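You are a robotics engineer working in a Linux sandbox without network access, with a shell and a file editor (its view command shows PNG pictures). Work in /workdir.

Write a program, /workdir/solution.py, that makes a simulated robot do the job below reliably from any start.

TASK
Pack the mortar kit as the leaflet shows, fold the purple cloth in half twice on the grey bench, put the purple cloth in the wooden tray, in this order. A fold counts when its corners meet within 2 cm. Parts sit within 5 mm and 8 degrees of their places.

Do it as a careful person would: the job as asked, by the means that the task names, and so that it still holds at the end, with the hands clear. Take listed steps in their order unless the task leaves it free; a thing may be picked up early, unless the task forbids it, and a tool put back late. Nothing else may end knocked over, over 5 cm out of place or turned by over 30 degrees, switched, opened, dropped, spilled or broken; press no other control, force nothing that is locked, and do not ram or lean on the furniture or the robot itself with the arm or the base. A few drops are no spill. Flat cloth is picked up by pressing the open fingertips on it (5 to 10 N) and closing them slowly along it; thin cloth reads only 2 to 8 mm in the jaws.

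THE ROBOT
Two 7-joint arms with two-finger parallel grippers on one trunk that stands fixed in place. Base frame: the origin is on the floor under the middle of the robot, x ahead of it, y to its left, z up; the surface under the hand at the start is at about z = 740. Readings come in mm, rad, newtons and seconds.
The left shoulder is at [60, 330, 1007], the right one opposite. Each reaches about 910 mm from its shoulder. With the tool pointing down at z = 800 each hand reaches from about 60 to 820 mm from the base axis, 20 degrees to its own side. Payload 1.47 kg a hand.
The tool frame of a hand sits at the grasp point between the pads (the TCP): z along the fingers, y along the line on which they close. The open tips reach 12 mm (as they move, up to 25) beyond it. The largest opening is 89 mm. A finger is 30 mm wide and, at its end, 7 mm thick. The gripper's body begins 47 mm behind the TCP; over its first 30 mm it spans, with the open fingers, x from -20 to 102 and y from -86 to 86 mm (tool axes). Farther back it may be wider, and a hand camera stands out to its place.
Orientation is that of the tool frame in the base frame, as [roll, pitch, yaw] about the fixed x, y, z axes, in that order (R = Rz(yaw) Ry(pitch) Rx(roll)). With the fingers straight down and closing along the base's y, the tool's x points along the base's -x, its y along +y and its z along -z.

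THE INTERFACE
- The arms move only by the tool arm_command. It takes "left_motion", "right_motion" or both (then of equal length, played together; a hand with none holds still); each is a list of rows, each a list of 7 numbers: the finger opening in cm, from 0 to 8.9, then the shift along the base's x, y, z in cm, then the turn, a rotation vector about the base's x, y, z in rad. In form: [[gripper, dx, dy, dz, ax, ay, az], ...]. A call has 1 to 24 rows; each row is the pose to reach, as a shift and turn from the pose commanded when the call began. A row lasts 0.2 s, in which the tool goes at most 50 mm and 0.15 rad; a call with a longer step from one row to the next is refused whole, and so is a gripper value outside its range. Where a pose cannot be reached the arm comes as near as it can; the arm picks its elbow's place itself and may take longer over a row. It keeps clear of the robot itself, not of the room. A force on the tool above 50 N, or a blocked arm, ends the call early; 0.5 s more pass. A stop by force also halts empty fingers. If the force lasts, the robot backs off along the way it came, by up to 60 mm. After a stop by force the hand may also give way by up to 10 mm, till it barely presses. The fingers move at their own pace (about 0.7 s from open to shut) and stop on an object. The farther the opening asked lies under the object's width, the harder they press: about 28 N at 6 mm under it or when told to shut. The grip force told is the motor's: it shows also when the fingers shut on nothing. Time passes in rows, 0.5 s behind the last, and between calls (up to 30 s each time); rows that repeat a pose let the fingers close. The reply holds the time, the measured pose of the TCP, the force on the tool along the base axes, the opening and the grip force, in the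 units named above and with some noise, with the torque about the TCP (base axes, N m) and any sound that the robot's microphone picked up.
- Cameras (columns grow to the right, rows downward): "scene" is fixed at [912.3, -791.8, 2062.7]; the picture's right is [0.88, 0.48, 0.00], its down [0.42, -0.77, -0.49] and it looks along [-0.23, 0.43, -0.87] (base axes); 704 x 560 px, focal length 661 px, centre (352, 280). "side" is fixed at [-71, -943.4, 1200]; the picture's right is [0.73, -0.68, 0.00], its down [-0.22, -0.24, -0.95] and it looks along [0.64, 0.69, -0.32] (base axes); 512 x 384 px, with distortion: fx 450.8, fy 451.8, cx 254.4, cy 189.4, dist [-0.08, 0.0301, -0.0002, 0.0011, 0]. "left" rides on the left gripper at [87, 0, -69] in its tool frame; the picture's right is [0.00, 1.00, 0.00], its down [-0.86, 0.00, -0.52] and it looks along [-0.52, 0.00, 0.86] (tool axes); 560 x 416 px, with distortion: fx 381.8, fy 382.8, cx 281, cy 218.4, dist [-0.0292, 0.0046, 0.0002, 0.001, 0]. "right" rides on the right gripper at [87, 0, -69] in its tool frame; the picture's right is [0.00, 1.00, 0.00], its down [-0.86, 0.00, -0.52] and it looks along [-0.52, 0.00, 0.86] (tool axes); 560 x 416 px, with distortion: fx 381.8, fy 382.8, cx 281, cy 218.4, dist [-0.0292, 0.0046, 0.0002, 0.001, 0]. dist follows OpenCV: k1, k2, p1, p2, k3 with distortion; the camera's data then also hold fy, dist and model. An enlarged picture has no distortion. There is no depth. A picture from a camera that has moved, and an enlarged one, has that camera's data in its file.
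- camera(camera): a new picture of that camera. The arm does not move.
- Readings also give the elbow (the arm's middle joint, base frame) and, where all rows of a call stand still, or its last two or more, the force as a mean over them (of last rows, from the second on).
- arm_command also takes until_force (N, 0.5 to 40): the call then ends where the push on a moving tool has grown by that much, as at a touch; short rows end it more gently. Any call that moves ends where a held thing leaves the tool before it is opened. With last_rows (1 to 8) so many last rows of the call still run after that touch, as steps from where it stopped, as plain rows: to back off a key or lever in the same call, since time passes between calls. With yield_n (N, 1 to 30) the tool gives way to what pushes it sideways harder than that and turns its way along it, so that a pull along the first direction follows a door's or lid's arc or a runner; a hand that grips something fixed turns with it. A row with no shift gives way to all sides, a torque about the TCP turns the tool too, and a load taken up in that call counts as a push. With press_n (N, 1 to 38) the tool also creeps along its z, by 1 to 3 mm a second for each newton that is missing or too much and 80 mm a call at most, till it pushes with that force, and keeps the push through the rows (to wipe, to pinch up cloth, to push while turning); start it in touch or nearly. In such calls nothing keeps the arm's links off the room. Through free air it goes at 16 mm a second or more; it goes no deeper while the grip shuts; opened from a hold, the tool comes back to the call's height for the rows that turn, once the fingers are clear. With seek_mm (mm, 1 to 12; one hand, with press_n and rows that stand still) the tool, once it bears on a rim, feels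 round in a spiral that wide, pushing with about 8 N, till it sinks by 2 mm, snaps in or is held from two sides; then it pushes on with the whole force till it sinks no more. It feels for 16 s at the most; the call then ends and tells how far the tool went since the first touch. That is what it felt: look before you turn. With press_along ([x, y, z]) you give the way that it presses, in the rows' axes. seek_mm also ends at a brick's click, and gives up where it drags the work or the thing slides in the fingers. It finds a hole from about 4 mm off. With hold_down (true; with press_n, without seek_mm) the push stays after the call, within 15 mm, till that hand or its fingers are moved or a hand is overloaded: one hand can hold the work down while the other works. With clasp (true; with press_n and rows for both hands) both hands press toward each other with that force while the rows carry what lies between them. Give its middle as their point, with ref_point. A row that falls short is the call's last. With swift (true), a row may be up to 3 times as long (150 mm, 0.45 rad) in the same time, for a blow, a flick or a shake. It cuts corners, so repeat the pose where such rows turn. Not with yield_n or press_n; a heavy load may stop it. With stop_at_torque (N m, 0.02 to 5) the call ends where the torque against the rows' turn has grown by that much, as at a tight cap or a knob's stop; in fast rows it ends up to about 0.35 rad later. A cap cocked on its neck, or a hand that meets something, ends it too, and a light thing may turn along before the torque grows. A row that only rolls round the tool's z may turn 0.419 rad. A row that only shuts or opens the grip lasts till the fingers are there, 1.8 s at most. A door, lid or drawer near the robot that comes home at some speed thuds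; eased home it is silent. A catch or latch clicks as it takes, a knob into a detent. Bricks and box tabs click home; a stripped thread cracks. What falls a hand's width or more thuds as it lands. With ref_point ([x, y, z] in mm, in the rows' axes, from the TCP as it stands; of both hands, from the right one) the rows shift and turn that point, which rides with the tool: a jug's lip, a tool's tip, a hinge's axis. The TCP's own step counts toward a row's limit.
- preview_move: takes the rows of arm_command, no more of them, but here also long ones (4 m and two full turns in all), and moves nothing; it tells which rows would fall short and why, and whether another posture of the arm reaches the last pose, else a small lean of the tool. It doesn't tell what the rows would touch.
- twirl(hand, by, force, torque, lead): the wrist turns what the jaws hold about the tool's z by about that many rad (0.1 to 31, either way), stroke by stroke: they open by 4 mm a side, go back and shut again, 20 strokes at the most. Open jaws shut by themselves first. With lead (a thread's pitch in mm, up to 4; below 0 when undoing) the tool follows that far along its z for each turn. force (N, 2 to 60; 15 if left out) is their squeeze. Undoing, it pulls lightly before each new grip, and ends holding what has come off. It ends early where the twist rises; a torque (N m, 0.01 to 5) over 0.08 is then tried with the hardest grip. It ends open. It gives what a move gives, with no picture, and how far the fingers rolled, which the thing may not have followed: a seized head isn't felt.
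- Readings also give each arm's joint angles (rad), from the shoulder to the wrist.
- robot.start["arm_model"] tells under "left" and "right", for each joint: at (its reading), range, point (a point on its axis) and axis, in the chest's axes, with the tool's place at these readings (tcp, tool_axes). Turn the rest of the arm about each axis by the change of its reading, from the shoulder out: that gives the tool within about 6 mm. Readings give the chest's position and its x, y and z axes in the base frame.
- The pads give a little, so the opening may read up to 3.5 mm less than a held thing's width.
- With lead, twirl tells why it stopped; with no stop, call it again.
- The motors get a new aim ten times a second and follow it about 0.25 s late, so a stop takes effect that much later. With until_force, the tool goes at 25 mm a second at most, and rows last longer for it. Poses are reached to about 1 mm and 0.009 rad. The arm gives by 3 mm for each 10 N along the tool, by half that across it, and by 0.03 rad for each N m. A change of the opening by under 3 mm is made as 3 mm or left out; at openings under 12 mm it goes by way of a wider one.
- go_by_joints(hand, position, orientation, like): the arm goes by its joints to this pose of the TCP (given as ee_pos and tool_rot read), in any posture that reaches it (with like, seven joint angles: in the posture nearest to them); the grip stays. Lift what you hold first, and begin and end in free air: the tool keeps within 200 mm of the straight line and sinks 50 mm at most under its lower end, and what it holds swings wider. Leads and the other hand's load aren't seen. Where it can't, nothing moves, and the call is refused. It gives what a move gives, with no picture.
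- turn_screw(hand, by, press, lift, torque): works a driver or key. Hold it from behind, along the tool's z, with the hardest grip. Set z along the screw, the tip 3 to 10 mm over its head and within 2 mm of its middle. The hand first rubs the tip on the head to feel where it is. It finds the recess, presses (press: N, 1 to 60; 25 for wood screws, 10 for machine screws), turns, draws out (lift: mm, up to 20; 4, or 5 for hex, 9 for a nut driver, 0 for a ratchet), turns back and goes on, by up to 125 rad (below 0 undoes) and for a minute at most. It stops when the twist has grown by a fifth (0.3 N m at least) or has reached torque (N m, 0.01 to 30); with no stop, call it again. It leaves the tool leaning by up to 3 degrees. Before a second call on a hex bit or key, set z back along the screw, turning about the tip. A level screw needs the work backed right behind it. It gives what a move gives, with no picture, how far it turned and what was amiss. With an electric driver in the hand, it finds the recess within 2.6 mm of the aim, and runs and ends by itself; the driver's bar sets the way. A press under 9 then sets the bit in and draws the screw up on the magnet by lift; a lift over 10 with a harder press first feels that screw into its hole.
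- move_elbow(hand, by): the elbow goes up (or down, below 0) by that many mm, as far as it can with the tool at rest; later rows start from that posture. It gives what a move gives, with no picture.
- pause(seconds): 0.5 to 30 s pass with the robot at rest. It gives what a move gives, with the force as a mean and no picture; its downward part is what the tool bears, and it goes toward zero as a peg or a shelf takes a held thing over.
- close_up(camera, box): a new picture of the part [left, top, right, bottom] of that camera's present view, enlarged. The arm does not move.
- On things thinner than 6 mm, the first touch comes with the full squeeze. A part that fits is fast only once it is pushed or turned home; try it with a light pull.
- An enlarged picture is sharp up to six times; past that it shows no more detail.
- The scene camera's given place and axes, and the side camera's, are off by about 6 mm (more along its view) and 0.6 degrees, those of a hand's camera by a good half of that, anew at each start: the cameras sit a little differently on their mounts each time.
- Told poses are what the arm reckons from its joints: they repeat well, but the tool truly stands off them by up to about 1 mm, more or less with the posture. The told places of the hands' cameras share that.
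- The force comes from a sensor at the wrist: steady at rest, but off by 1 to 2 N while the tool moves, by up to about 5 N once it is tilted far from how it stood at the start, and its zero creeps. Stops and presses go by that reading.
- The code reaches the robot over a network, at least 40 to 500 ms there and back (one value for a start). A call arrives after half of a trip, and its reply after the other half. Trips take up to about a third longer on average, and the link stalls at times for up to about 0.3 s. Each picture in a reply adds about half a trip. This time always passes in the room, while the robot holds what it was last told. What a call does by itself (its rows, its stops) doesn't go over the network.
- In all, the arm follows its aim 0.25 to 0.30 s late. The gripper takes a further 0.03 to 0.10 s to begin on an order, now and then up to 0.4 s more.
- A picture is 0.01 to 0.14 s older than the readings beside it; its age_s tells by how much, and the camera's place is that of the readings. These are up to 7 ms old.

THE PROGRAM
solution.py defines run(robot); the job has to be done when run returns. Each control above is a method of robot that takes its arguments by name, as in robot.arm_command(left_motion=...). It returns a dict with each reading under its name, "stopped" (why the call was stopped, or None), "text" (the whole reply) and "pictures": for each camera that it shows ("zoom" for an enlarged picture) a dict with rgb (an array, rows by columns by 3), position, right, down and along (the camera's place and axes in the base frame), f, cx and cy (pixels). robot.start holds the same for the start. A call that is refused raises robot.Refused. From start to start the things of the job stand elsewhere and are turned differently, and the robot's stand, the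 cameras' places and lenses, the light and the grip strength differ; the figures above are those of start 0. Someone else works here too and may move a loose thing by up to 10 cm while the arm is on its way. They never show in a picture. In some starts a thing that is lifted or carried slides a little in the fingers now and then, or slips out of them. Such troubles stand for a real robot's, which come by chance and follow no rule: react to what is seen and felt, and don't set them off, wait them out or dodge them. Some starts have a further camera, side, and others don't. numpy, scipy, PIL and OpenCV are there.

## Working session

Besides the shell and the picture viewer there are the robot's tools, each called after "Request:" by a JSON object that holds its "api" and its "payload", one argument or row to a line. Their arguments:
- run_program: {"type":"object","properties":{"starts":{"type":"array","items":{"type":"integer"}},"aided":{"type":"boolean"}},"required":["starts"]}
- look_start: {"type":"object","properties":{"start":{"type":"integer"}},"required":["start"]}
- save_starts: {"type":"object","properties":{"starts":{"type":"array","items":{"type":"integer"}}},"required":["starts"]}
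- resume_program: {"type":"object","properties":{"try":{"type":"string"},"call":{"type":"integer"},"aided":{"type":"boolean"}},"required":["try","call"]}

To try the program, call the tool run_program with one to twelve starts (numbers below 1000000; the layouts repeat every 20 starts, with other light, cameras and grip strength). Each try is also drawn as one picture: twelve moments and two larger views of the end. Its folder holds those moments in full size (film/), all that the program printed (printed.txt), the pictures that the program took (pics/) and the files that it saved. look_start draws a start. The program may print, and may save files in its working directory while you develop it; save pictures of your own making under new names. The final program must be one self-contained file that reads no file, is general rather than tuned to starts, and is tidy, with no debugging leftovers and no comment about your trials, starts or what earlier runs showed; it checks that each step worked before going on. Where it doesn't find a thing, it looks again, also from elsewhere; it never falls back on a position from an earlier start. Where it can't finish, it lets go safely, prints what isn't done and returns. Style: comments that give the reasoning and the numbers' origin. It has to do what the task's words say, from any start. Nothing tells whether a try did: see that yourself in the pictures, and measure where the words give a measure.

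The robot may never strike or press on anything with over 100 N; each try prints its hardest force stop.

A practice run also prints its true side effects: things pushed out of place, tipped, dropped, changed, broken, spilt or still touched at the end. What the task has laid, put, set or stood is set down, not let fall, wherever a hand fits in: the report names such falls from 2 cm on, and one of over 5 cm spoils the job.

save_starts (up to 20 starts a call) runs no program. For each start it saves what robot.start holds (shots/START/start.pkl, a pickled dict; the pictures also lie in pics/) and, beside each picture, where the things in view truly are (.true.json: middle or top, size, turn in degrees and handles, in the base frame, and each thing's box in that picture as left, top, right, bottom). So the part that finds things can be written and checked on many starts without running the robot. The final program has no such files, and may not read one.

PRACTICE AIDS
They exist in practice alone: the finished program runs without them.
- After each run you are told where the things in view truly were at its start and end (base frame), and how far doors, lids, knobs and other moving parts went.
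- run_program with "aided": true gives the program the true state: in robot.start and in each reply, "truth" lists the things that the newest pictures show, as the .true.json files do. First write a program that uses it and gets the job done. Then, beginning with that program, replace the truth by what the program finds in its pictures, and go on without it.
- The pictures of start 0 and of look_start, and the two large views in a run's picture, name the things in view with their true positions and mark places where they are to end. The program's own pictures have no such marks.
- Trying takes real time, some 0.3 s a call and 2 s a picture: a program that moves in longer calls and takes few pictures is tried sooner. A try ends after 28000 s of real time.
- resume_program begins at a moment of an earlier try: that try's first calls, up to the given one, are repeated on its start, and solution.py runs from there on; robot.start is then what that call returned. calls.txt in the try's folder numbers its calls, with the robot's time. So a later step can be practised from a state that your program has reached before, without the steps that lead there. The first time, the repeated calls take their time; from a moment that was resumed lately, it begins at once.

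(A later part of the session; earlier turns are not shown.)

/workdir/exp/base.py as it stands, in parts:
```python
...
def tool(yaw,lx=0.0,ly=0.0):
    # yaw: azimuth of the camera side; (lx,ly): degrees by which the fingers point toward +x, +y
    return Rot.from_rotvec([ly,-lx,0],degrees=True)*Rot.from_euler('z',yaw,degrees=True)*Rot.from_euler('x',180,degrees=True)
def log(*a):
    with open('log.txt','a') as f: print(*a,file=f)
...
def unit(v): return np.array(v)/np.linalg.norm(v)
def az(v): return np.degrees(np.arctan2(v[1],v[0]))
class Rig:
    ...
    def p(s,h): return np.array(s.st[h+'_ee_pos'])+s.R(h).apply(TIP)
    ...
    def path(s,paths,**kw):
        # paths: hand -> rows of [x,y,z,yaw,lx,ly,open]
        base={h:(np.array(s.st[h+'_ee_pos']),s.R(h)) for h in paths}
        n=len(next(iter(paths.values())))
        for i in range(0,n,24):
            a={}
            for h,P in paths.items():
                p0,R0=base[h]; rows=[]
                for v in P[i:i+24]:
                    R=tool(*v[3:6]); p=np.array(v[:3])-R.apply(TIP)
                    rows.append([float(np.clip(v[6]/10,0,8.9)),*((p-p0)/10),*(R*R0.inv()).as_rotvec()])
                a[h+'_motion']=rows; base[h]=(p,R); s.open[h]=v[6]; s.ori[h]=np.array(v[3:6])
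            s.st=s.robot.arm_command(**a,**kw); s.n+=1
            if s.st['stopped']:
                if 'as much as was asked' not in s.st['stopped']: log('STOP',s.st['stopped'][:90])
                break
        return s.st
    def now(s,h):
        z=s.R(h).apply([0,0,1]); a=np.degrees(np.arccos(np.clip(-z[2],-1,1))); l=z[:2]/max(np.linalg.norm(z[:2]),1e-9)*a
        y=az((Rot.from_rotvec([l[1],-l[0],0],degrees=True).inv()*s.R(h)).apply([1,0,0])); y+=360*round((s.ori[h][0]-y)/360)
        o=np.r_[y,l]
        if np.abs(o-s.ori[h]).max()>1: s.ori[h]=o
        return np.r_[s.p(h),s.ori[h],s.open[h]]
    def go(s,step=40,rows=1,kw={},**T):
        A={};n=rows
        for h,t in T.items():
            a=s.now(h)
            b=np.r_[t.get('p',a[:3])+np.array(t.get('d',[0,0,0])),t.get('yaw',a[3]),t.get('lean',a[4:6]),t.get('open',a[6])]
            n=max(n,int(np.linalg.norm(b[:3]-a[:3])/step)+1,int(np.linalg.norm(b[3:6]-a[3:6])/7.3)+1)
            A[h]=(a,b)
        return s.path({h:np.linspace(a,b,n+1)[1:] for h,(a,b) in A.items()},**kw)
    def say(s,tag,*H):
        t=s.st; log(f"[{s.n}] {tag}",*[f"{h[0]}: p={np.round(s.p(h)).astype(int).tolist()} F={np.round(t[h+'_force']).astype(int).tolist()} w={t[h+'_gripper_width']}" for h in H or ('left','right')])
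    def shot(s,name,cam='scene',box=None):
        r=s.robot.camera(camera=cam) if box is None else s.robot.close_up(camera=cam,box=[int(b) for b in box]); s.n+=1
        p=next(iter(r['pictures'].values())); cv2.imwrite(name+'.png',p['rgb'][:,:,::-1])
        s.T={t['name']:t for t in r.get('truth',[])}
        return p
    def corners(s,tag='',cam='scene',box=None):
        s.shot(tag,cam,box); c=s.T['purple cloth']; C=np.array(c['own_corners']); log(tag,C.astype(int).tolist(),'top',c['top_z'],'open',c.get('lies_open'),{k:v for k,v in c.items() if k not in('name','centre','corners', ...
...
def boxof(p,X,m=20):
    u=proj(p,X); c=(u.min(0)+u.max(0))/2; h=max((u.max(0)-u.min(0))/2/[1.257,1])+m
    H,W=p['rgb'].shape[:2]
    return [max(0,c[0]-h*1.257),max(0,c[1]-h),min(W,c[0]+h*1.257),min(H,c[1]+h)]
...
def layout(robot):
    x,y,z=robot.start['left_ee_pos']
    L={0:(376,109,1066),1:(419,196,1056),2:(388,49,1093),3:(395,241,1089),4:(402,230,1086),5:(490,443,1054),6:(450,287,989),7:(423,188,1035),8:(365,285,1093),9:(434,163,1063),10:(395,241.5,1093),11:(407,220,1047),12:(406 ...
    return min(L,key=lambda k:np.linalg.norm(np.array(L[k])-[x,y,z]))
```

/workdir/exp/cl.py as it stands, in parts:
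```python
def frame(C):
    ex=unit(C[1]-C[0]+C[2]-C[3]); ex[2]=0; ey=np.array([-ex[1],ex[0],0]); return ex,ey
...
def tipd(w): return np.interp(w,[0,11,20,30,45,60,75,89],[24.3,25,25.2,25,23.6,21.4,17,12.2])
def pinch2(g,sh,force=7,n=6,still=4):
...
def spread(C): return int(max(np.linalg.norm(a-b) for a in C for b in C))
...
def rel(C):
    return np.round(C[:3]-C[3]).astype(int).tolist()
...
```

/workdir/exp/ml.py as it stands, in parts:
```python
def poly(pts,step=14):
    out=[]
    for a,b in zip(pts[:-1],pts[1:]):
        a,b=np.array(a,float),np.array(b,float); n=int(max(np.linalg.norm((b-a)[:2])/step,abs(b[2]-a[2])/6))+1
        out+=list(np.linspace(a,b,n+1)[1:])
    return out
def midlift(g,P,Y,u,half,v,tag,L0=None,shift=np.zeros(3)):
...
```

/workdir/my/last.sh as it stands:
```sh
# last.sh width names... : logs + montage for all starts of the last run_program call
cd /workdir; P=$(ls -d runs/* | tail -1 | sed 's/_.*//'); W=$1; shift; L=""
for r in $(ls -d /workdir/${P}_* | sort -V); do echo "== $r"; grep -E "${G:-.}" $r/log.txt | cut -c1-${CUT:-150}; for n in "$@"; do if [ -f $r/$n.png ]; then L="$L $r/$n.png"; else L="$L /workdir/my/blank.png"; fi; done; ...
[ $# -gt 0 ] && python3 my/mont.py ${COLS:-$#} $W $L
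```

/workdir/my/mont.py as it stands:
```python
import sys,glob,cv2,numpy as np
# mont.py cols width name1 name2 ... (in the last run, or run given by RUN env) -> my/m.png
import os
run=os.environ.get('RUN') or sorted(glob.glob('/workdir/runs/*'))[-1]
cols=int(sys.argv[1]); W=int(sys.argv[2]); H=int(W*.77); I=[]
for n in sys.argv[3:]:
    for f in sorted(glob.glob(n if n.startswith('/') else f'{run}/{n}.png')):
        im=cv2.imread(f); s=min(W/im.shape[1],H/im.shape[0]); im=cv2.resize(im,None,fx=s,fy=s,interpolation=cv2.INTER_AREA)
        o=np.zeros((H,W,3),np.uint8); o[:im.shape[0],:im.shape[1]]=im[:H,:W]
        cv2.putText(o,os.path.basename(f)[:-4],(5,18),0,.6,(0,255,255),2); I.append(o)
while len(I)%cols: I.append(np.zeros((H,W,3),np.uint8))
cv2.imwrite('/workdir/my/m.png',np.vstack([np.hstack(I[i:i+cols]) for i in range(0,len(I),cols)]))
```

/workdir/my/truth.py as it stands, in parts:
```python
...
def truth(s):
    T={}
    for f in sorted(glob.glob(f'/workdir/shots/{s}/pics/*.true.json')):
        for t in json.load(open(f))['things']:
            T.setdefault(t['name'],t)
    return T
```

View /workdir/my/m.png

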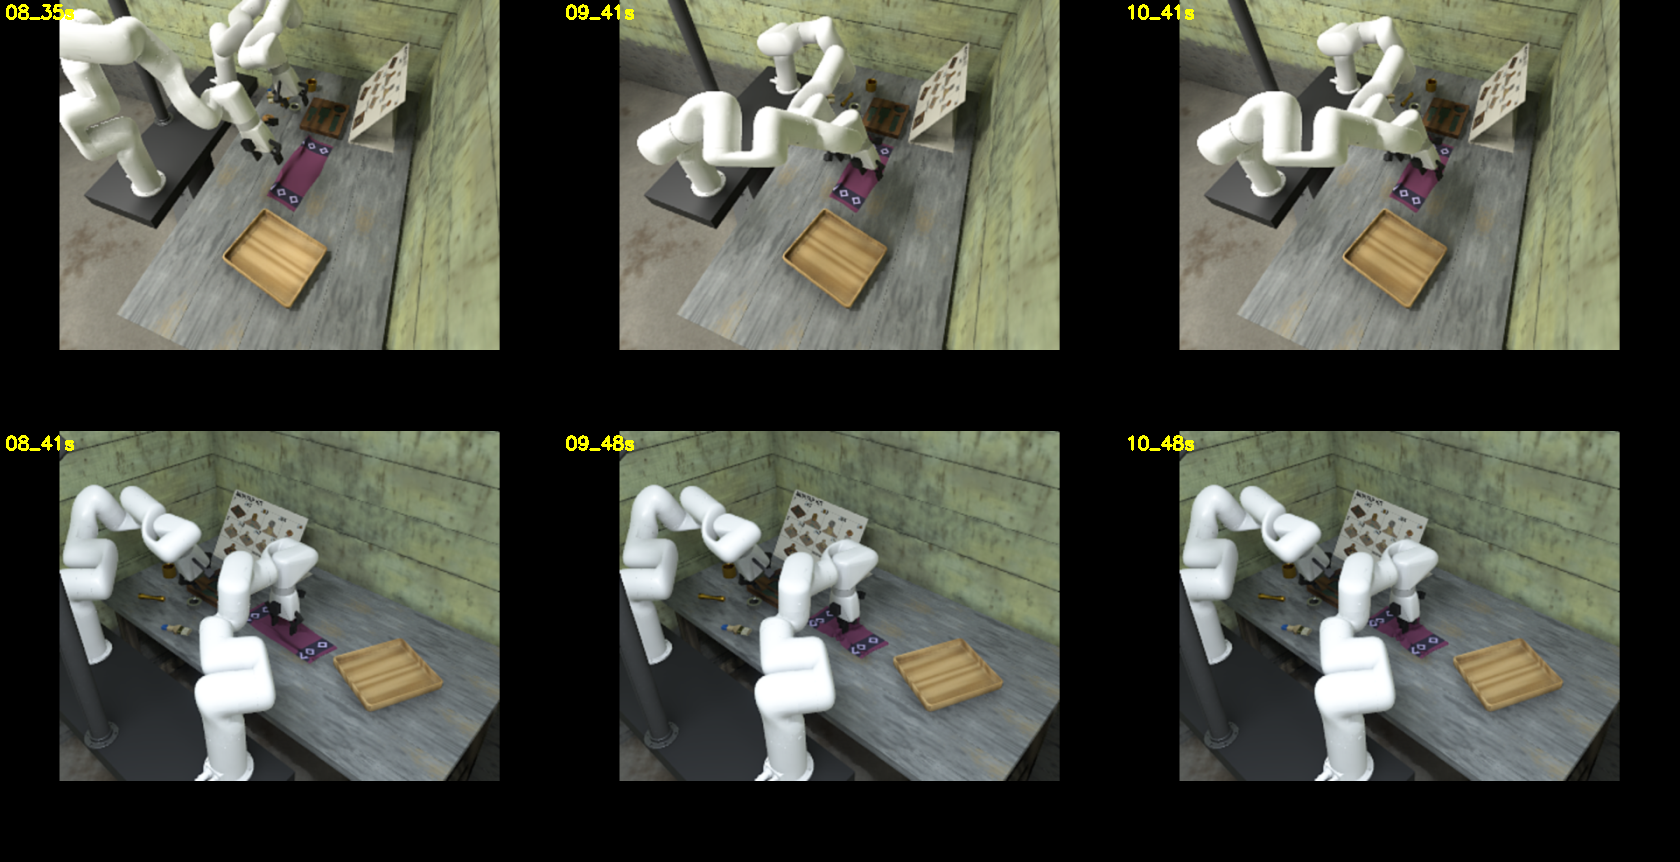

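```bash
cd /workdir
python3 - <<'EOF'
s=open('/workdir/exp/base.py').read()
s=s.replace("""            if s.st['stopped']:
""","""            for h in paths:
                if not s.st['stopped'] and 'press_n' not in kw and np.linalg.norm(base[h][0]-s.st[h+'_ee_pos'])>12: log('SHORT',h,np.round(base[h][0]),np.round(s.st[h+'_joint angles'],2),s.st['text'][:400].replace('\\n',' | '))
            if s.st['stopped']:
""")
s=s.replace("""    def say(s,tag,*H):""","""    def reset(s,h,p,yaw):
        sg=1 if h=='left' else -1; p=np.array(p,float)+[0,0,25]; d=p-[60,330*sg,1007]; b=np.arctan2(d[1],d[0])
        r,z=np.hypot(*d[:2])-76,d[2]+247; D=np.hypot(r,z); A,B=297.7,351.2
        j2=np.pi/2-np.arctan2(z,r)-np.arccos((A*A+D*D-B*B)/(2*A*D))-.177; j4=3.541-np.arccos((A*A+B*B-D*D)/(2*A*B))
        like=[-sg*b,j2,0,j4,0,np.pi-j2-j4,sg*(np.radians(yaw)-b)]
        t=s.st['t']; s.st=s.robot.go_by_joints(hand=h,position=list(p),orientation=list(tool(yaw).as_euler('xyz')),like=like); s.n+=1
        s.ori[h]=np.array([yaw,0.,0]); log('reset',h,np.round(like,2),np.round(s.st[h+'_joint angles'],2),round(s.st['t']-t,1))
    def joints(s): log('J',*[np.round(s.st[h+'_joint angles'],2) for h in ('left','right')])
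    def say(s,tag,*H):""")
open('/workdir/exp/base.py','w').write(s)
EOF
cat >> exp/ml.py <<'EOF'
def rz(a): return Rot.from_euler('z',a,degrees=True)
def turn(g,c,ey,c2,ang,r=125):
    y=az(ey)-90-45; S={'left':1,'right':-1}
    g.go(**{h:dict(p=[*(c+ey*r*k)[:2],800],yaw=y,open=40,lean=[0,0]) for h,k in S.items()})
    g.go(**{h:dict(p=[*(c+ey*r*k)[:2],750]) for h,k in S.items()})
    for h in S: g.go(step=2,kw=dict(until_force=2),**{h:dict(d=[0,0,-20])})
    g.path({h:[np.r_[(c*(1-t)+c2*t+rz(ang*t).apply(ey)*r*k)[:2],g.p(h)[2],y+ang*t,0,0,40] for t in np.r_[0,0,np.linspace(0,1,21)]] for h,k in S.items()},press_n=4); g.say('turned')
    g.go(**{h:dict(d=[0,0,60]) for h in S})
def transfer(g,K,n,tray,v):
    # K: middle of the crease; n: outward normal
    h='right'; W=v['W']; Y=az(n)+90; Y=(Y+180)%360-180; P=K-n*(W/2-v['off'])
    g.go(right=dict(p=[*P[:2],830],yaw=Y,open=W,lean=[0,0])); g.go(right=dict(p=[*P[:2],732+tipd(W)]))
    pinch2(g,{h:-n*W/2*v['sh']},v['F'],n=8); g.say('pinched3',h); g.shot('p3',h)
    hang=181-W/2+min(v['off'],0); P=g.p(h); c=np.array(tray['centre']); c[2]=745; a=tray['yaw']; u=rz(a).apply([1,0,0])*v['dir']; Y2=a+90
    top=hang+55
    g.path({h:[np.r_[P[:2]-n[:2]*hang*.5*t,741+top*t,Y,0,0,0] for t in np.linspace(0,1,15)[1:]]})
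    def row(a,z,ln): return np.r_[c+u*a+[0,0,z],Y2,-u[:2]*ln,0]
    g.go(step=25,right=dict(p=row(-105,top,0)[:3],yaw=Y2)); g.go(rows=4,right=dict(p=row(-105,hang+15,0)[:3])); g.shot('u3','scene',g.tbox); g.shot('v3',h)
    g.path({h:[row(*q) for q in poly([(-105,hang+15,0),(-40,hang-25,10),(v['end'],v['z'],v['lean'])])]}); g.say('down3',h)
    g.go(rows=4,right=dict(open=30)); g.go(step=10,right=dict(d=u*20+[0,0,30])); g.go(right=dict(d=[0,0,80]))
    g.go(right=dict(p=[c[0]-70,c[1],950],lean=[10,0],open=89)); C=g.corners('c6',box=g.tbox); g.shot('r6',h); log('spread6',spread(C),rel(C))
EOF
cat > exp/e12.py <<'EOF'
A=dict(W=60,F=8,b=12,z=18,lean=35,O=24,end=30,run=70)
B=dict(W=62,F=8,z=22,lean=30,O=30,z0=730,end=70,b=5,l=3,run=70)
D=dict(W=50,off=6,sh=1,F=7,dir=-1,end=75,z=25,lean=35)
V={1:({},{},{}),3:(dict(W=54),dict(W=54),dict(dir=1)),15:(dict(W=48),dict(W=72),dict(W=60,off=-10,sh=0)),16:({},dict(b=10,l=5),dict(W=70)),
   8:(dict(lean=20),dict(W=72,F=5),dict(W=44,dir=1)),19:(dict(W=54,F=6),dict(b=0,l=0),dict(W=70,off=-20,sh=0,dir=1))}
def run(robot):
    g=Rig(robot); sc=robot.start['pictures']['scene']; a,b,d=V[layout(robot)]; log(a,b,d); a={**A,**a}; b={**B,**b}; d={**D,**d}
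    g.T={t['name']:t for t in robot.start['truth']}; C=np.array(g.T['purple cloth']['own_corners']); box=g.box=boxof(sc,np.r_[C,C+[-30,0,100]])
    tray=dict(g.T['wipe tray']); tray['centre']=tray.get('centre',tray.get('top')); g.tbox=boxof(sc,np.array(tray['centre'])+np.array([[120,130,0],[-120,130,0],[120,-130,0],[-120,-130,0],[0,0,200]]))
    c0=C.mean(0); ex,ey=frame(C); y=az(ex)
    g.reset('left',[500,250,950],-90); g.reset('right',[500,-300,950],90)
    midlift(g,{'left':(C[2]+C[3])/2-ey*a['b'],'right':(C[0]+C[1])/2+ey*a['b']},{'left':y-90,'right':y+90},-ex,141.5,a,'1'); g.joints()
    C=g.corners('c4','left'); log('gaps',np.round(C[1]-C[0]),np.round(C[2]-C[3]))
    ey=unit((C[3]+C[2]-C[0]-C[1])*[1,1,0]); ex=np.array([ey[1],-ey[0],0]); c=C.mean(0)-ex*70
    turn(g,c,ey,np.array([580,c0[1],741]),180-az(ey)); g.joints()
    C=g.corners('ct',box=box); log('gaps',np.round(C[1]-C[0]),np.round(C[2]-C[3]))
    u=unit((C[3]+C[2]-C[0]-C[1])*[1,1,0]); w=np.array([u[1],-u[0],0]); K=C.mean(0); y=az(-u)
    g.go(left=dict(p=[*(K+w*70)[:2],850],yaw=y+90),right=dict(p=[*(K-w*220)[:2],850],yaw=y-90))
    midlift(g,{'left':K-w*b['b'],'right':K-w*(141-b['b'])},{'left':y+90,'right':y-90},u,181.5,b,'2',{'left':-w[:2]*b['l'],'right':w[:2]*b['l']},np.array([0,np.clip(-c0[1],-60,60),0])); g.joints()
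    C=g.corners('c5','left'); log('spread',spread(C),rel(C)); K=C.mean(0)+u*178-w*68
    g.go(left=dict(p=[450,330,950],lean=[0,0],yaw=0),right=dict(p=[K[0]+90,K[1]+60,950],lean=[0,-10],yaw=-90,open=89)); g.shot('r5','right'); g.shot('s5',box=box)
    transfer(g,K,u,tray,d); g.joints()
EOF
cat exp/base.py exp/cl.py exp/ml.py exp/e12.py > solution.py; python3 -c "
import sys; sys.path.insert(0,'my'); from truth import *
print(truth(1)['wipe tray'])"
```

```text
{'name': 'wipe tray', 'top': [612.0, -449.0, 745.0], 'size': [213.0, 248.0], 'yaw': -116.0}
```

Request:
{"api": "run_program", "payload": {
  "starts": [1,3,15,16,8,19],
  "aided": true
}}

```text
start 1: the program ran to its end; ended at 139 s after 58 calls; force stops 0; side effects: none; picture: runs/015_start1/film.png
truly, at the start (base frame, mm): brass mortar middle [526.0, 528.0, 762.0], turned -14.0 degrees; cup sieve middle [450.0, 276.0, 754.0], turned 8.0 degrees; knobbed cover middle [378.0, 105.0, 754.0], turned 73.0 degrees; brass pestle middle [371.0, 436.0, 751.0], turned -60.0 degrees; small brush middle [315.0, 214.0, 747.0], turned 116.0 degrees; powder scoop middle [346.0, -62.0, 748.0], turned -166.0 degrees; purple cloth middle [565.0, -69.0, 741.0], its own corners [[407.0, -245.0, 741.0], [689.0, -263.0, 741.0], [717.0, 100.0, 741.0], [434.0, 117.0, 741.0]], 100% lying open; grey bench top [620.0, -50.0, 740.0], turned -90.0 degrees; wipe tray top [612.0, -449.0, 745.0], turned -116.0 degrees; wooden tray middle [612.0, -449.0, 755.0], turned -116.0 degrees; kit board middle [587.0, 278.0, 754.0], turned -90.0 degrees
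truly, at the end (base frame, mm): brass mortar middle [526.0, 528.0, 762.0], turned -14.0 degrees; cup sieve middle [450.0, 276.0, 754.0], turned 8.0 degrees; knobbed cover middle [378.0, 105.0, 754.0], turned 73.0 degrees; brass pestle middle [371.0, 436.0, 751.0], turned -60.0 degrees; small brush middle [315.0, 214.0, 747.0], turned 116.0 degrees; powder scoop middle [345.0, -69.0, 748.0], turned -178.0 degrees; purple cloth middle [622.0, -428.0, 753.0], its own corners [[557.0, -516.0, 746.0], [548.0, -490.0, 747.0], [524.0, -486.0, 758.0], [562.0, -504.0, 748.0]], 29% lying open; grey bench top [620.0, -50.0, 740.0], turned -90.0 degrees; wipe tray top [614.0, -445.0, 745.0], turned -116.0 degrees; wooden tray middle [614.0, -445.0, 755.0], turned -116.0 degrees; kit board middle [587.0, 278.0, 754.0], turned -90.0 degrees; kit leaflet middle [843.0, 308.0, 873.0], turned -93.0 degrees

start 3: the program ran to its end; ended at 124 s after 58 calls; force stops 0; side effects: none; picture: runs/015_start3/film.png
truly, at the start (base frame, mm): brass mortar middle [375.0, 322.0, 762.0], turned 92.0 degrees; cup sieve middle [344.0, 179.0, 754.0], turned 82.0 degrees; knobbed cover middle [440.0, 198.0, 754.0], turned 95.0 degrees; brass pestle middle [414.0, 492.0, 751.0], turned 23.0 degrees; small brush middle [299.0, 288.0, 747.0], turned -96.0 degrees; powder scoop middle [352.0, -54.0, 748.0], turned 166.0 degrees; purple cloth middle [565.0, -69.0, 741.0], its own corners [[406.0, -246.0, 741.0], [689.0, -263.0, 741.0], [717.0, 99.0, 741.0], [434.0, 117.0, 741.0]], 100% lying open; grey bench top [620.0, -50.0, 740.0], turned -90.0 degrees; wipe tray top [592.0, -436.0, 745.0], turned -105.0 degrees; kit board middle [587.0, 278.0, 754.0], turned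 -90.0 degrees
truly, at the end (base frame, mm): brass mortar middle [375.0, 322.0, 762.0], turned 92.0 degrees; cup sieve middle [344.0, 179.0, 754.0], turned 82.0 degrees; knobbed cover middle [440.0, 198.0, 754.0], turned 95.0 degrees; brass pestle middle [414.0, 492.0, 751.0], turned 23.0 degrees; small brush middle [299.0, 288.0, 747.0], turned -96.0 degrees; powder scoop middle [347.0, -71.0, 748.0], turned 134.0 degrees; purple cloth middle [566.0, -464.0, 755.0], its own corners [[545.0, -352.0, 746.0], [533.0, -360.0, 747.0], [560.0, -371.0, 746.0], [563.0, -358.0, 748.0]], 25% lying open; grey bench top [620.0, -50.0, 740.0], turned -90.0 degrees; wipe tray top [591.0, -440.0, 745.0], turned -105.0 degrees; wooden tray middle [591.0, -440.0, 755.0], turned -105.0 degrees; kit board middle [587.0, 278.0, 754.0], turned -90.0 degrees; kit leaflet middle [813.0, 338.0, 873.0], turned -90.0 degrees

start 15: the program ran to its end; ended at 125 s after 58 calls; force stops 0; side effects: none; picture: runs/015_start15/film.png
truly, at the start (base frame, mm): brass mortar middle [337.0, 468.0, 762.0], turned -6.0 degrees; cup sieve middle [515.0, 455.0, 754.0], turned 116.0 degrees; knobbed cover middle [415.0, 151.0, 754.0], turned 178.0 degrees; brass pestle middle [416.0, 332.0, 751.0], turned 128.0 degrees; small brush middle [305.0, 149.0, 747.0], turned 94.0 degrees; powder scoop middle [379.0, 33.0, 748.0], turned 115.0 degrees; purple cloth middle [564.0, -79.0, 741.0], its own corners [[403.0, -253.0, 741.0], [685.0, -274.0, 741.0], [718.0, 87.0, 741.0], [436.0, 108.0, 741.0]], 100% lying open; grey bench top [620.0, -50.0, 740.0], turned -90.0 degrees; wipe tray top [545.0, -454.0, 745.0], turned -119.0 degrees; kit board middle [587.0, 278.0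, 754.0], turned -90.0 degrees; wooden tray middle [545.0, -454.0, 755.0], turned -119.0 degrees
truly, at the end (base frame, mm): brass mortar middle [337.0, 468.0, 762.0], turned -6.0 degrees; cup sieve middle [515.0, 455.0, 754.0], turned 116.0 degrees; knobbed cover middle [415.0, 151.0, 754.0], turned 178.0 degrees; brass pestle middle [416.0, 332.0, 751.0], turned 128.0 degrees; small brush middle [305.0, 149.0, 747.0], turned 94.0 degrees; powder scoop middle [374.0, 30.0, 748.0], turned 103.0 degrees; purple cloth middle [560.0, -422.0, 756.0], its own corners [[511.0, -453.0, 746.0], [505.0, -464.0, 752.0], [458.0, -494.0, 753.0], [468.0, -491.0, 746.0]], 28% lying open; grey bench top [620.0, -50.0, 740.0], turned -90.0 degrees; wipe tray top [547.0, -451.0, 745.0], turned -119.0 degrees; wooden tray middle [547.0, -451.0, 755.0], turned -119.0 degrees; kit board middle [587.0, 278.0, 754.0], turned -90.0 degrees; kit leaflet middle [833.0, 287.0, 873.0], turned -89.0 degrees

start 16: the program ran to its end; ended at 128 s after 58 calls; force stops 0; side effects: none; picture: runs/015_start16/film.png
truly, at the start (base frame, mm): brass mortar middle [458.0, 472.0, 762.0], turned -68.0 degrees; cup sieve middle [437.0, 280.0, 754.0], turned 90.0 degrees; knobbed cover middle [346.0, 174.0, 754.0], turned 167.0 degrees; brass pestle middle [378.0, 336.0, 751.0], turned 83.0 degrees; small brush middle [292.0, 335.0, 747.0], turned 119.0 degrees; powder scoop middle [369.0, 0.0, 748.0], turned -2.0 degrees; purple cloth middle [578.0, -48.0, 741.0], its own corners [[411.0, -216.0, 741.0], [692.0, -248.0, 741.0], [738.0, 113.0, 741.0], [457.0, 144.0, 741.0]], 100% lying open; grey bench top [620.0, -50.0, 740.0], turned -90.0 degrees; wipe tray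 top [618.0, -420.0, 745.0], turned -105.0 degrees; kit board middle [587.0, 278.0, 754.0], turned -90.0 degrees; kit leaflet middle [803.0, 382.0, 873.0], turned -86.0 degrees; wooden tray middle [618.0, -420.0, 755.0], turned -105.0 degrees
truly, at the end (base frame, mm): brass mortar middle [458.0, 472.0, 762.0], turned -68.0 degrees; cup sieve middle [437.0, 280.0, 754.0], turned 90.0 degrees; knobbed cover middle [346.0, 174.0, 754.0], turned 167.0 degrees; brass pestle middle [378.0, 336.0, 751.0], turned 83.0 degrees; small brush middle [292.0, 335.0, 747.0], turned 119.0 degrees; powder scoop middle [355.0, -23.0, 748.0], turned -52.0 degrees; purple cloth middle [620.0, -368.0, 755.0], its own corners [[558.0, -452.0, 746.0], [551.0, -422.0, 746.0], [537.0, -453.0, 746.0], [552.0, -439.0, 747.0]], 24% lying open; grey bench top [620.0, -50.0, 740.0], turned -90.0 degrees; wipe tray top [620.0, -415.0, 745.0], turned -104.0 degrees; wooden tray middle [620.0, -415.0, 755.0], turned -104.0 degrees; kit board middle [587.0, 278.0, 754.0], turned -90.0 degrees; kit leaflet middle [803.0, 382.0, 873.0], turned -86.0 degrees

start 8: the program ran to its end; ended at 115 s after 58 calls; force stops 0; side effects: none; picture: runs/015_start8/film.png
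truly, at the start (base frame, mm): brass mortar middle [469.0, 489.0, 762.0], turned 50.0 degrees; cup sieve middle [410.0, 322.0, 754.0], turned 80.0 degrees; knobbed cover middle [425.0, 239.0, 754.0], turned 88.0 degrees; brass pestle middle [389.0, 463.0, 751.0], turned -92.0 degrees; small brush middle [337.0, 242.0, 747.0], turned 85.0 degrees; powder scoop middle [335.0, 117.0, 748.0], turned -145.0 degrees; purple cloth middle [578.0, -1.0, 741.0], its own corners [[412.0, -170.0, 741.0], [693.0, -200.0, 741.0], [738.0, 160.0, 741.0], [456.0, 191.0, 741.0]], 100% lying open; grey bench top [620.0, 0.0, 740.0], turned -90.0 degrees; wipe tray top [612.0, -380.0, 745.0], turned -97.0 degrees; kit board middle [587.0, 328.0, 754.0], turned -90.0 degrees
truly, at the end (base frame, mm): brass mortar middle [469.0, 489.0, 762.0], turned 50.0 degrees; cup sieve middle [410.0, 322.0, 754.0], turned 80.0 degrees; knobbed cover middle [425.0, 239.0, 754.0], turned 88.0 degrees; brass pestle middle [389.0, 463.0, 751.0], turned -92.0 degrees; small brush middle [337.0, 242.0, 747.0], turned 85.0 degrees; powder scoop middle [335.0, 117.0, 748.0], turned -145.0 degrees; purple cloth middle [602.0, -399.0, 750.0], its own corners [[562.0, -295.0, 746.0], [552.0, -303.0, 747.0], [543.0, -325.0, 746.0], [593.0, -294.0, 751.0]], 29% lying open; grey bench top [620.0, 0.0, 740.0], turned -90.0 degrees; wipe tray top [611.0, -384.0, 745.0], turned -98.0 degrees; wooden tray middle [611.0, -384.0, 755.0], turned -98.0 degrees; kit board middle [587.0, 328.0, 754.0], turned -90.0 degrees; kit leaflet middle [844.0, 398.0, 873.0], turned -91.0 degrees

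start 19: the program ran to its end; ended at 132 s after 58 calls; force stops 0; side effects: none; picture: runs/015_start19/film.png
truly, at the start (base frame, mm): brass mortar middle [446.0, 418.0, 762.0], turned 20.0 degrees; cup sieve middle [393.0, 317.0, 754.0], turned 90.0 degrees; knobbed cover middle [434.0, 240.0, 754.0], turned 85.0 degrees; brass pestle middle [363.0, 476.0, 751.0], turned -90.0 degrees; small brush middle [313.0, 196.0, 747.0], turned -64.0 degrees; powder scoop middle [342.0, -1.0, 748.0], turned -173.0 degrees; purple cloth middle [567.0, -1.0, 741.0], its own corners [[399.0, -168.0, 741.0], [680.0, -201.0, 741.0], [728.0, 159.0, 741.0], [446.0, 191.0, 741.0]], 100% lying open; grey bench top [620.0, 0.0, 740.0], turned -90.0 degrees; wipe tray top [531.0, -381.0, 745.0], turned -115.0 degrees; kit board middle [587.0, 328.0, 754.0], turned -90.0 degrees; wooden tray middle [531.0, -381.0, 755.0], turned -115.0 degrees
truly, at the end (base frame, mm): brass mortar middle [446.0, 418.0, 762.0], turned 20.0 degrees; cup sieve middle [393.0, 317.0, 754.0], turned 90.0 degrees; knobbed cover middle [434.0, 240.0, 754.0], turned 85.0 degrees; brass pestle middle [363.0, 476.0, 751.0], turned -90.0 degrees; small brush middle [313.0, 196.0, 747.0], turned -64.0 degrees; powder scoop middle [339.0, -7.0, 748.0], turned 179.0 degrees; purple cloth middle [496.0, -423.0, 760.0], its own corners [[486.0, -319.0, 748.0], [471.0, -332.0, 748.0], [444.0, -365.0, 746.0], [485.0, -330.0, 746.0]], 21% lying open; grey bench top [620.0, 0.0, 740.0], turned -90.0 degrees; wipe tray top [529.0, -384.0, 745.0], turned -115.0 degrees; wooden tray middle [529.0, -384.0, 755.0], turned -115.0 degrees; kit board middle [587.0, 328.0, 754.0], turned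 -90.0 degrees; kit leaflet middle [837.0, 297.0, 873.0], turned -94.0 degrees
```

```bash
cd /workdir; G="^(\{|gaps|spread|STOP|SHORT|\[.*(pinched[23]|down2))" CUT=240 sh my/last.sh 250 ct p2 u2 r5 p3 u3 r6; grep -E "^(J|reset)" runs/015_start1/log.txt
```

```text
== /workdir/runs/015_start1
{} {} {}
gaps [0. 4. 2.] [3. 3. 2.]
gaps [-5. -1.  2.] [-4.  3.  2.]
[29] pinched2 l: p=[583, -9, 742] F=[-1, 0, 8] w=3.1 r: p=[583, -137, 740] F=[0, -1, 10] w=2.0
[33] down2 l: p=[511, 51, 762] F=[0, 0, 0] w=3.1 r: p=[510, -76, 762] F=[0, 0, 0] w=2.0
spread 53 [[11, 31, 0], [-3, 38, 1], [-42, 31, 0]]
SHORT left [450. 330. 975.] [ 2.51  0.37 -2.51  2.35  0.25  1.06 -0.03] t: 102.6 | left_ee_pos: [451.4, 307.8, 965.9] | left_tool_rot: [3.13, -0.047, 0.124] | left_force: [-0.1, -0.4, -0.4] | left_moment: [0.06, -0.01, 0.0] | left_gripper_w
SHORT right [564.  41. 975.] [ 3.06 -1.14 -1.53  1.28 -1.28  1.84  2.78] t: 102.6 | left_ee_pos: [451.4, 307.8, 965.9] | left_tool_rot: [3.13, -0.047, 0.124] | left_force: [-0.1, -0.4, -0.4] | left_moment: [0.06, -0.01, 0.0] | left_gripper_
[45] pinched3 r: p=[518, -23, 743] F=[-3, 1, 7] w=7.4
spread6 46 [[-5, -12, -2], [-14, 14, -1], [-38, 18, 10]]
== /workdir/runs/015_start3
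{'W': 54} {'W': 54} {'dir': 1}
gaps [0. 4. 2.] [3. 4. 1.]
gaps [-4.  0.  2.] [-4.  3.  1.]
[29] pinched2 l: p=[583, -9, 742] F=[0, 0, 8] w=5.9 r: p=[582, -137, 741] F=[1, 1, 7] w=4.8
[33] down2 l: p=[510, 51, 762] F=[1, 1, 0] w=5.2 r: p=[510, -77, 762] F=[0, 0, 0] w=1.9
spread 33 [[9, 12, 0], [-5, 23, 0], [-8, -10, 0]]
SHORT left [450. 330. 975.] [ 2.53  0.36 -2.54  2.35  0.24  1.06 -0.02] t: 93.1 | left_ee_pos: [450.0, 308.1, 965.8] | left_tool_rot: [3.131, -0.042, 0.121] | left_force: [0.4, 0.3, 0.3] | left_moment: [-0.05, 0.06, -0.01] | left_gripper_wi
SHORT right [576.  32. 975.] [ 3.06 -1.15 -1.53  1.24 -1.3   1.85  2.75] t: 93.1 | left_ee_pos: [450.0, 308.1, 965.8] | left_tool_rot: [3.131, -0.042, 0.121] | left_force: [0.4, 0.3, 0.3] | left_moment: [-0.05, 0.06, -0.01] | left_gripper_w
[45] pinched3 r: p=[531, -31, 748] F=[-1, 1, 8] w=8.5
spread6 30 [[-18, 6, -2], [-30, -2, -1], [-3, -13, -2]]
== /workdir/runs/015_start8
{'lean': 20} {'W': 72, 'F': 5} {'W': 44, 'dir': 1}
gaps [1. 4. 1.] [5. 3. 1.]
gaps [-5.  1.  1.] [-4.  5.  1.]
[29] pinched2 l: p=[583, 58, 742] F=[1, -1, 4] w=3.2 r: p=[583, -70, 741] F=[0, 0, 5] w=3.2
[33] down2 l: p=[512, 63, 762] F=[0, 0, 0] w=3.2 r: p=[511, -64, 762] F=[0, 0, 0] w=3.2
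spread 62 [[4, 3, 2], [-8, 19, 2], [-51, 33, 0]]
[45] pinched3 r: p=[514, -14, 743] F=[-2, 0, 8] w=7.0
spread6 59 [[-31, -1, -5], [-41, -9, -4], [-50, -31, -5]]
== /workdir/runs/015_start15
{'W': 48} {'W': 72} {'W': 60, 'off': -10, 'sh': 0}
gaps [-1.  4.  2.] [2. 4. 2.]
gaps [-4. -1.  2.] [-3.  2.  1.]
[29] pinched2 l: p=[583, -19, 743] F=[-1, 0, 8] w=4.3 r: p=[583, -145, 741] F=[0, 0, 9] w=2.9
[33] down2 l: p=[512, 43, 762] F=[1, -2, 0] w=4.3 r: p=[511, -86, 762] F=[0, 1, 0] w=2.9
spread 59 [[47, -19, 0], [34, -9, 0], [-6, 9, 1]]
SHORT left [450. 330. 975.] [ 2.52  0.37 -2.53  2.36  0.26  1.06 -0.04] t: 90.2 | left_ee_pos: [450.0, 307.9, 965.7] | left_tool_rot: [3.122, -0.045, 0.117] | left_force: [0.3, -0.4, -0.2] | left_moment: [0.05, 0.03, 0.0] | left_gripper_wid
SHORT right [551.  38. 975.] [ 3.06 -1.09 -1.59  1.28 -1.2   1.82  2.78] t: 90.2 | left_ee_pos: [450.0, 307.9, 965.7] | left_tool_rot: [3.122, -0.045, 0.117] | left_force: [0.3, -0.4, -0.2] | left_moment: [0.05, 0.03, 0.0] | left_gripper_wi
[45] pinched3 r: p=[502, -26, 743] F=[0, -1, 7] w=7.6
spread6 67 [[43, 38, 0], [37, 27, 6], [-10, -3, 7]]
== /workdir/runs/015_start16
{} {'b': 10, 'l': 5} {'W': 70}
gaps [0. 5. 2.] [4. 3. 1.]
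SHORT left [456. -52. 826.] [ 1.43  0.64 -0.75  1.88  0.58  0.85  1.17] t: 49.7 | left_ee_pos: [455.0, -51.6, 793.8] | left_tool_rot: [3.142, 0.004, 0.785] | left_force: [0.1, -0.1, -0.4] | left_moment: [0.01, 0.04, 0.0] | left_gripper_widt
SHORT right [705. -54. 827.] [ 3.06 -1.53 -1.63  0.88 -1.51  1.54  0.02] t: 49.7 | left_ee_pos: [455.0, -51.6, 793.8] | left_tool_rot: [3.142, 0.004, 0.785] | left_force: [0.1, -0.1, -0.4] | left_moment: [0.01, 0.04, 0.0] | left_gripper_wid
gaps [-5.  0.  2.] [-4.  3.  1.]
[29] pinched2 l: p=[582, 6, 742] F=[-1, 0, 8] w=3.6 r: p=[581, -111, 742] F=[2, 0, 8] w=6.8
[33] down2 l: p=[510, 59, 762] F=[1, -1, -1] w=3.6 r: p=[509, -59, 762] F=[1, 1, 0] w=3.6
spread 50 [[18, -4, 0], [1, 10, 0], [-20, 30, 0]]
SHORT left [450. 330. 975.] [ 2.53  0.36 -2.54  2.35  0.24  1.07 -0.03] t: 89.9 | left_ee_pos: [449.9, 309.5, 965.8] | left_tool_rot: [3.131, -0.037, 0.121] | left_force: [0.2, 0.1, -0.1] | left_moment: [-0.01, 0.03, 0.0] | left_gripper_wid
SHORT right [569.  52. 975.] [ 3.06 -1.17 -1.51  1.3  -1.32  1.83  2.8 ] t: 89.9 | left_ee_pos: [449.9, 309.5, 965.8] | left_tool_rot: [3.131, -0.037, 0.121] | left_force: [0.2, 0.1, -0.1] | left_moment: [-0.01, 0.03, 0.0] | left_gripper_wi
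[45] pinched3 r: p=[543, -11, 744] F=[-2, 1, 7] w=9.7
spread6 34 [[6, -13, -1], [-1, 17, -1], [-15, -14, -1]]
== /workdir/runs/015_start19
{'W': 54, 'F': 6} {'b': 0, 'l': 0} {'W': 70, 'off': -20, 'sh': 0, 'dir': 1}
gaps [-1.  4.  2.] [4. 3. 1.]
gaps [-4. -1.  2.] [-4.  4.  1.]
[29] pinched2 l: p=[585, 65, 742] F=[0, -1, 8] w=2.8 r: p=[583, -74, 741] F=[0, 0, 9] w=2.8
[33] down2 l: p=[511, 69, 762] F=[0, -1, 0] w=2.8 r: p=[511, -69, 762] F=[-1, 0, 0] w=2.5
spread 58 [[15, 4, 1], [-1, 15, 2], [-40, 24, 0]]
[45] pinched3 r: p=[533, -13, 744] F=[-1, 0, 7] w=6.5
spread6 62 [[1, 11, 2], [-14, -2, 2], [-41, -35, 0]]
reset left [ 0.18 -0.08  0.    2.1   0.    1.11 -1.39] [ 0.22 -0.08 -0.04  2.11 -0.    1.11 -1.39] 2.2
reset right [ 0.07 -0.1   0.    2.13  0.    1.11 -1.5 ] [ 0.04 -0.09  0.03  2.12  0.    1.12 -1.5 ] 2.9
J [ 1.92  0.29 -1.47  2.56 -0.87 -0.02 -0.22] [ 2.17  0.35 -2.09  2.75 -1.32 -0.19  0.02]
J [ 1.41  0.61 -0.72  1.8   0.5   0.93  1.25] [ 3.07 -1.24 -2.03  0.92 -1.02  1.43 -0.06]
J [ 2.24  0.53 -1.42  2.52  0.78  0.2   1.78] [ 2.41 -1.96 -1.29  2.54 -2.16  2.02  3.06]
J [ 2.5   0.37 -2.51  2.35  0.26  1.06 -0.03] [ 1.72 -1.53 -1.07  2.   -1.42  1.87  1.06]
```

View /workdir/my/m.png

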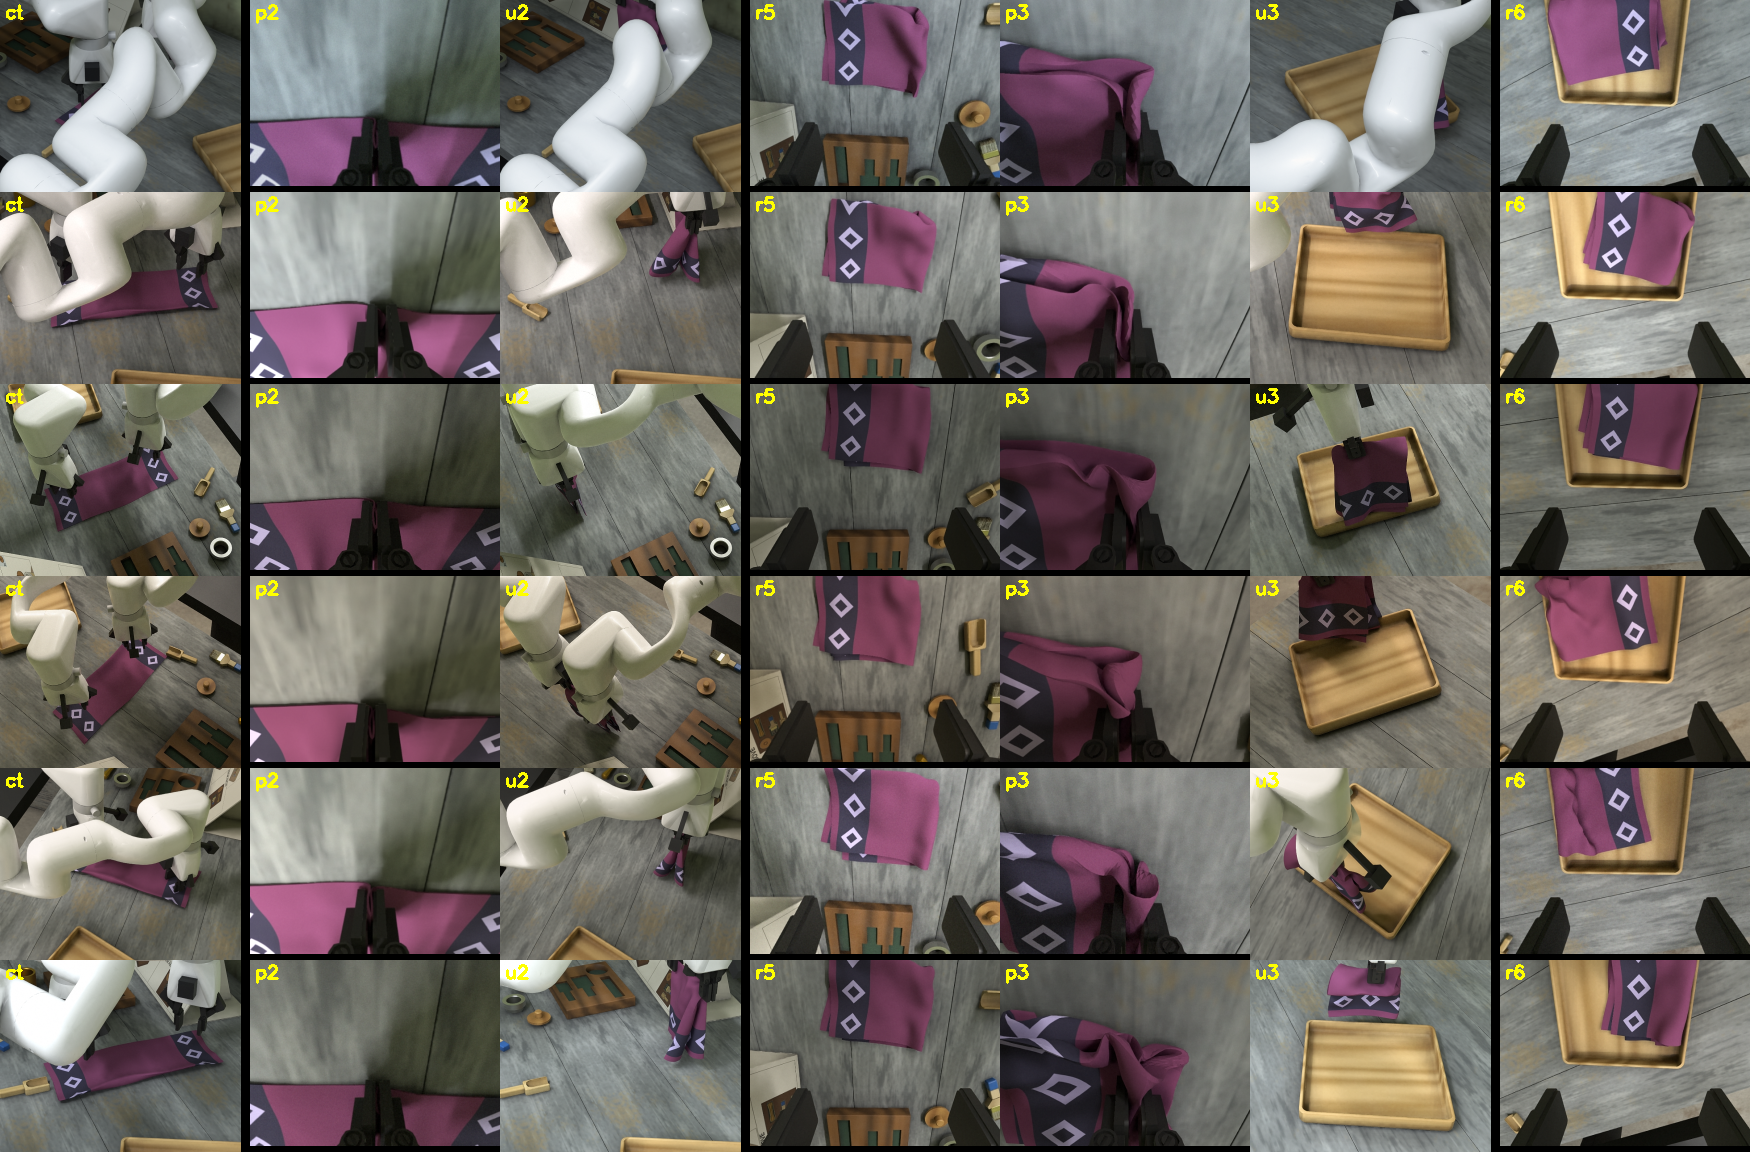

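```bash
cd /workdir
cat exp/e7.py; cut -c1-160 runs/010_start1/log.txt
```

```text
def run(robot):
    g=Rig(robot); box=[200,250,520,500]
    C=g.corners('c0',box=box); ex=np.array([1.,0,0]); ey=np.array([0,1.,0])
    h='left'
    g.go(right=dict(p=[450,-480,1000],lean=[0,0]))
    for k,(F,dx,slide) in enumerate([(5,22,0),(12,22,0),(25,22,0),(8,35,32),(20,35,32)]):
        P=C[3]+ex*dx-ey*13
        g.go(left=dict(p=[*P[:2],790],yaw=-90,open=0,lean=[0,0])); g.go(left=dict(p=[*P[:2],750]))
        g.go(step=2,kw=dict(until_force=2),left=dict(d=[0,0,-20]))
        a=g.now(h); b=a.copy(); b[:3]-=ex*slide
        g.path({h:np.r_[[a]*8,np.linspace(a,b,8)]},press_n=F); g.say('press',h)
        g.go(left=dict(d=[0,-20,60]))
        C=g.corners('i%d'%k,cam='left')
c0 [[360, -243, 741], [360, -237, 758], [381, 119, 756], [388, 119, 741]] top 759.0 open 0.54 {}
[6] press l: p=[411, 106, 742] F=[-1, 0, 5] w=0.0
i0 [[360, -243, 741], [360, -237, 758], [380, 119, 754], [389, 119, 741]] top 759.0 open 0.54 {}
[12] press l: p=[413, 105, 742] F=[-3, 1, 13] w=0.0
i1 [[360, -243, 741], [360, -237, 758], [381, 119, 754], [389, 118, 741]] top 759.0 open 0.54 {}
[18] press l: p=[414, 104, 742] F=[-5, 3, 26] w=0.0
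i2 [[360, -243, 741], [360, -237, 758], [380, 118, 752], [391, 118, 741]] top 759.0 open 0.54 {}
[24] press l: p=[397, 103, 742] F=[2, 0, 8] w=0.0
i3 [[364, -247, 741], [365, -241, 758], [348, 113, 753], [359, 113, 741]] top 759.0 open 0.53 {}
[30] press l: p=[370, 96, 741] F=[5, 0, 20] w=0.0
i4 [[372, -253, 741], [371, -246, 758], [317, 107, 753], [328, 107, 741]] top 759.0 open 0.53 {}
```

```bash
cd /workdir; cat > exp/e13.py <<'EOF'
def run(robot):
    g=Rig(robot); h='left'
    C=g.corners('c0','right')
    g.go(right=dict(p=[450,-480,1000],lean=[0,0]))
    y0=C[0,1]
    for k,(dx,F,n) in enumerate([(12,6,4),(45,6,4),(80,6,4),(12,25,4),(12,10,24)]):
        x=C[0,0]+dx
        g.go(left=dict(p=[x,y0-28,800],yaw=0,open=0,lean=[0,0])); g.go(left=dict(p=[x,y0-28,752]))
        g.go(step=8,left=dict(p=[x,y0+3,747]))
        a=g.now(h); g.path({h:[a]*n},press_n=F); g.say('press',h)
        if n>20:
            for i in range(2): g.path({h:[g.now(h)]*n},press_n=F)
        g.go(left=dict(d=[-40,0,70]))
        g.corners('i%d'%k,cam='left')
EOF
cat exp/base.py exp/cl.py exp/e13.py > solution.py
```

```text
(no output)
```

Request:
{"api": "resume_program", "payload": {
  "try": "009_start1",
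  "call": 63,
  "aided": true
}}

```text
start 1: the program ran to its end; ended at 187 s after 34 calls; force stops 0; side effects: none; picture: runs/016_start1/film.png
truly, at the start (base frame, mm): brass mortar middle [526.0, 528.0, 762.0], turned -14.0 degrees; cup sieve middle [450.0, 276.0, 754.0], turned 8.0 degrees; knobbed cover middle [378.0, 105.0, 754.0], turned 73.0 degrees; brass pestle middle [371.0, 436.0, 751.0], turned -60.0 degrees; small brush middle [315.0, 214.0, 747.0], turned 116.0 degrees; powder scoop middle [346.0, -62.0, 748.0], turned -166.0 degrees; purple cloth middle [565.0, -69.0, 741.0], its own corners [[407.0, -245.0, 741.0], [689.0, -263.0, 741.0], [717.0, 100.0, 741.0], [434.0, 117.0, 741.0]], 100% lying open; grey bench top [620.0, -50.0, 740.0], turned -90.0 degrees; wipe tray top [612.0, -449.0, 745.0], turned -116.0 degrees; wooden tray middle [612.0, -449.0, 755.0], turned -116.0 degrees; kit board middle [587.0, 278.0, 754.0], turned -90.0 degrees
truly, at the end (base frame, mm): brass mortar middle [526.0, 528.0, 762.0], turned -14.0 degrees; cup sieve middle [450.0, 276.0, 754.0], turned 8.0 degrees; knobbed cover middle [586.0, 278.0, 780.0], turned 75.0 degrees; brass pestle middle [371.0, 436.0, 751.0], turned -60.0 degrees; small brush middle [315.0, 214.0, 747.0], turned 116.0 degrees; powder scoop middle [527.0, 278.0, 776.0], turned 91.0 degrees; purple cloth middle [440.0, 42.0, 746.0], its own corners [[381.0, 148.0, 747.0], [372.0, 141.0, 741.0], [368.0, 114.0, 742.0], [381.0, 113.0, 741.0]], 28% lying open; grey bench top [620.0, -50.0, 740.0], turned -90.0 degrees; wipe tray top [612.0, -449.0, 745.0], turned -116.0 degrees; kit board middle [587.0, 278.0, 754.0], turned -90.0 degrees; wooden tray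 middle [612.0, -449.0, 755.0], turned -116.0 degrees
```

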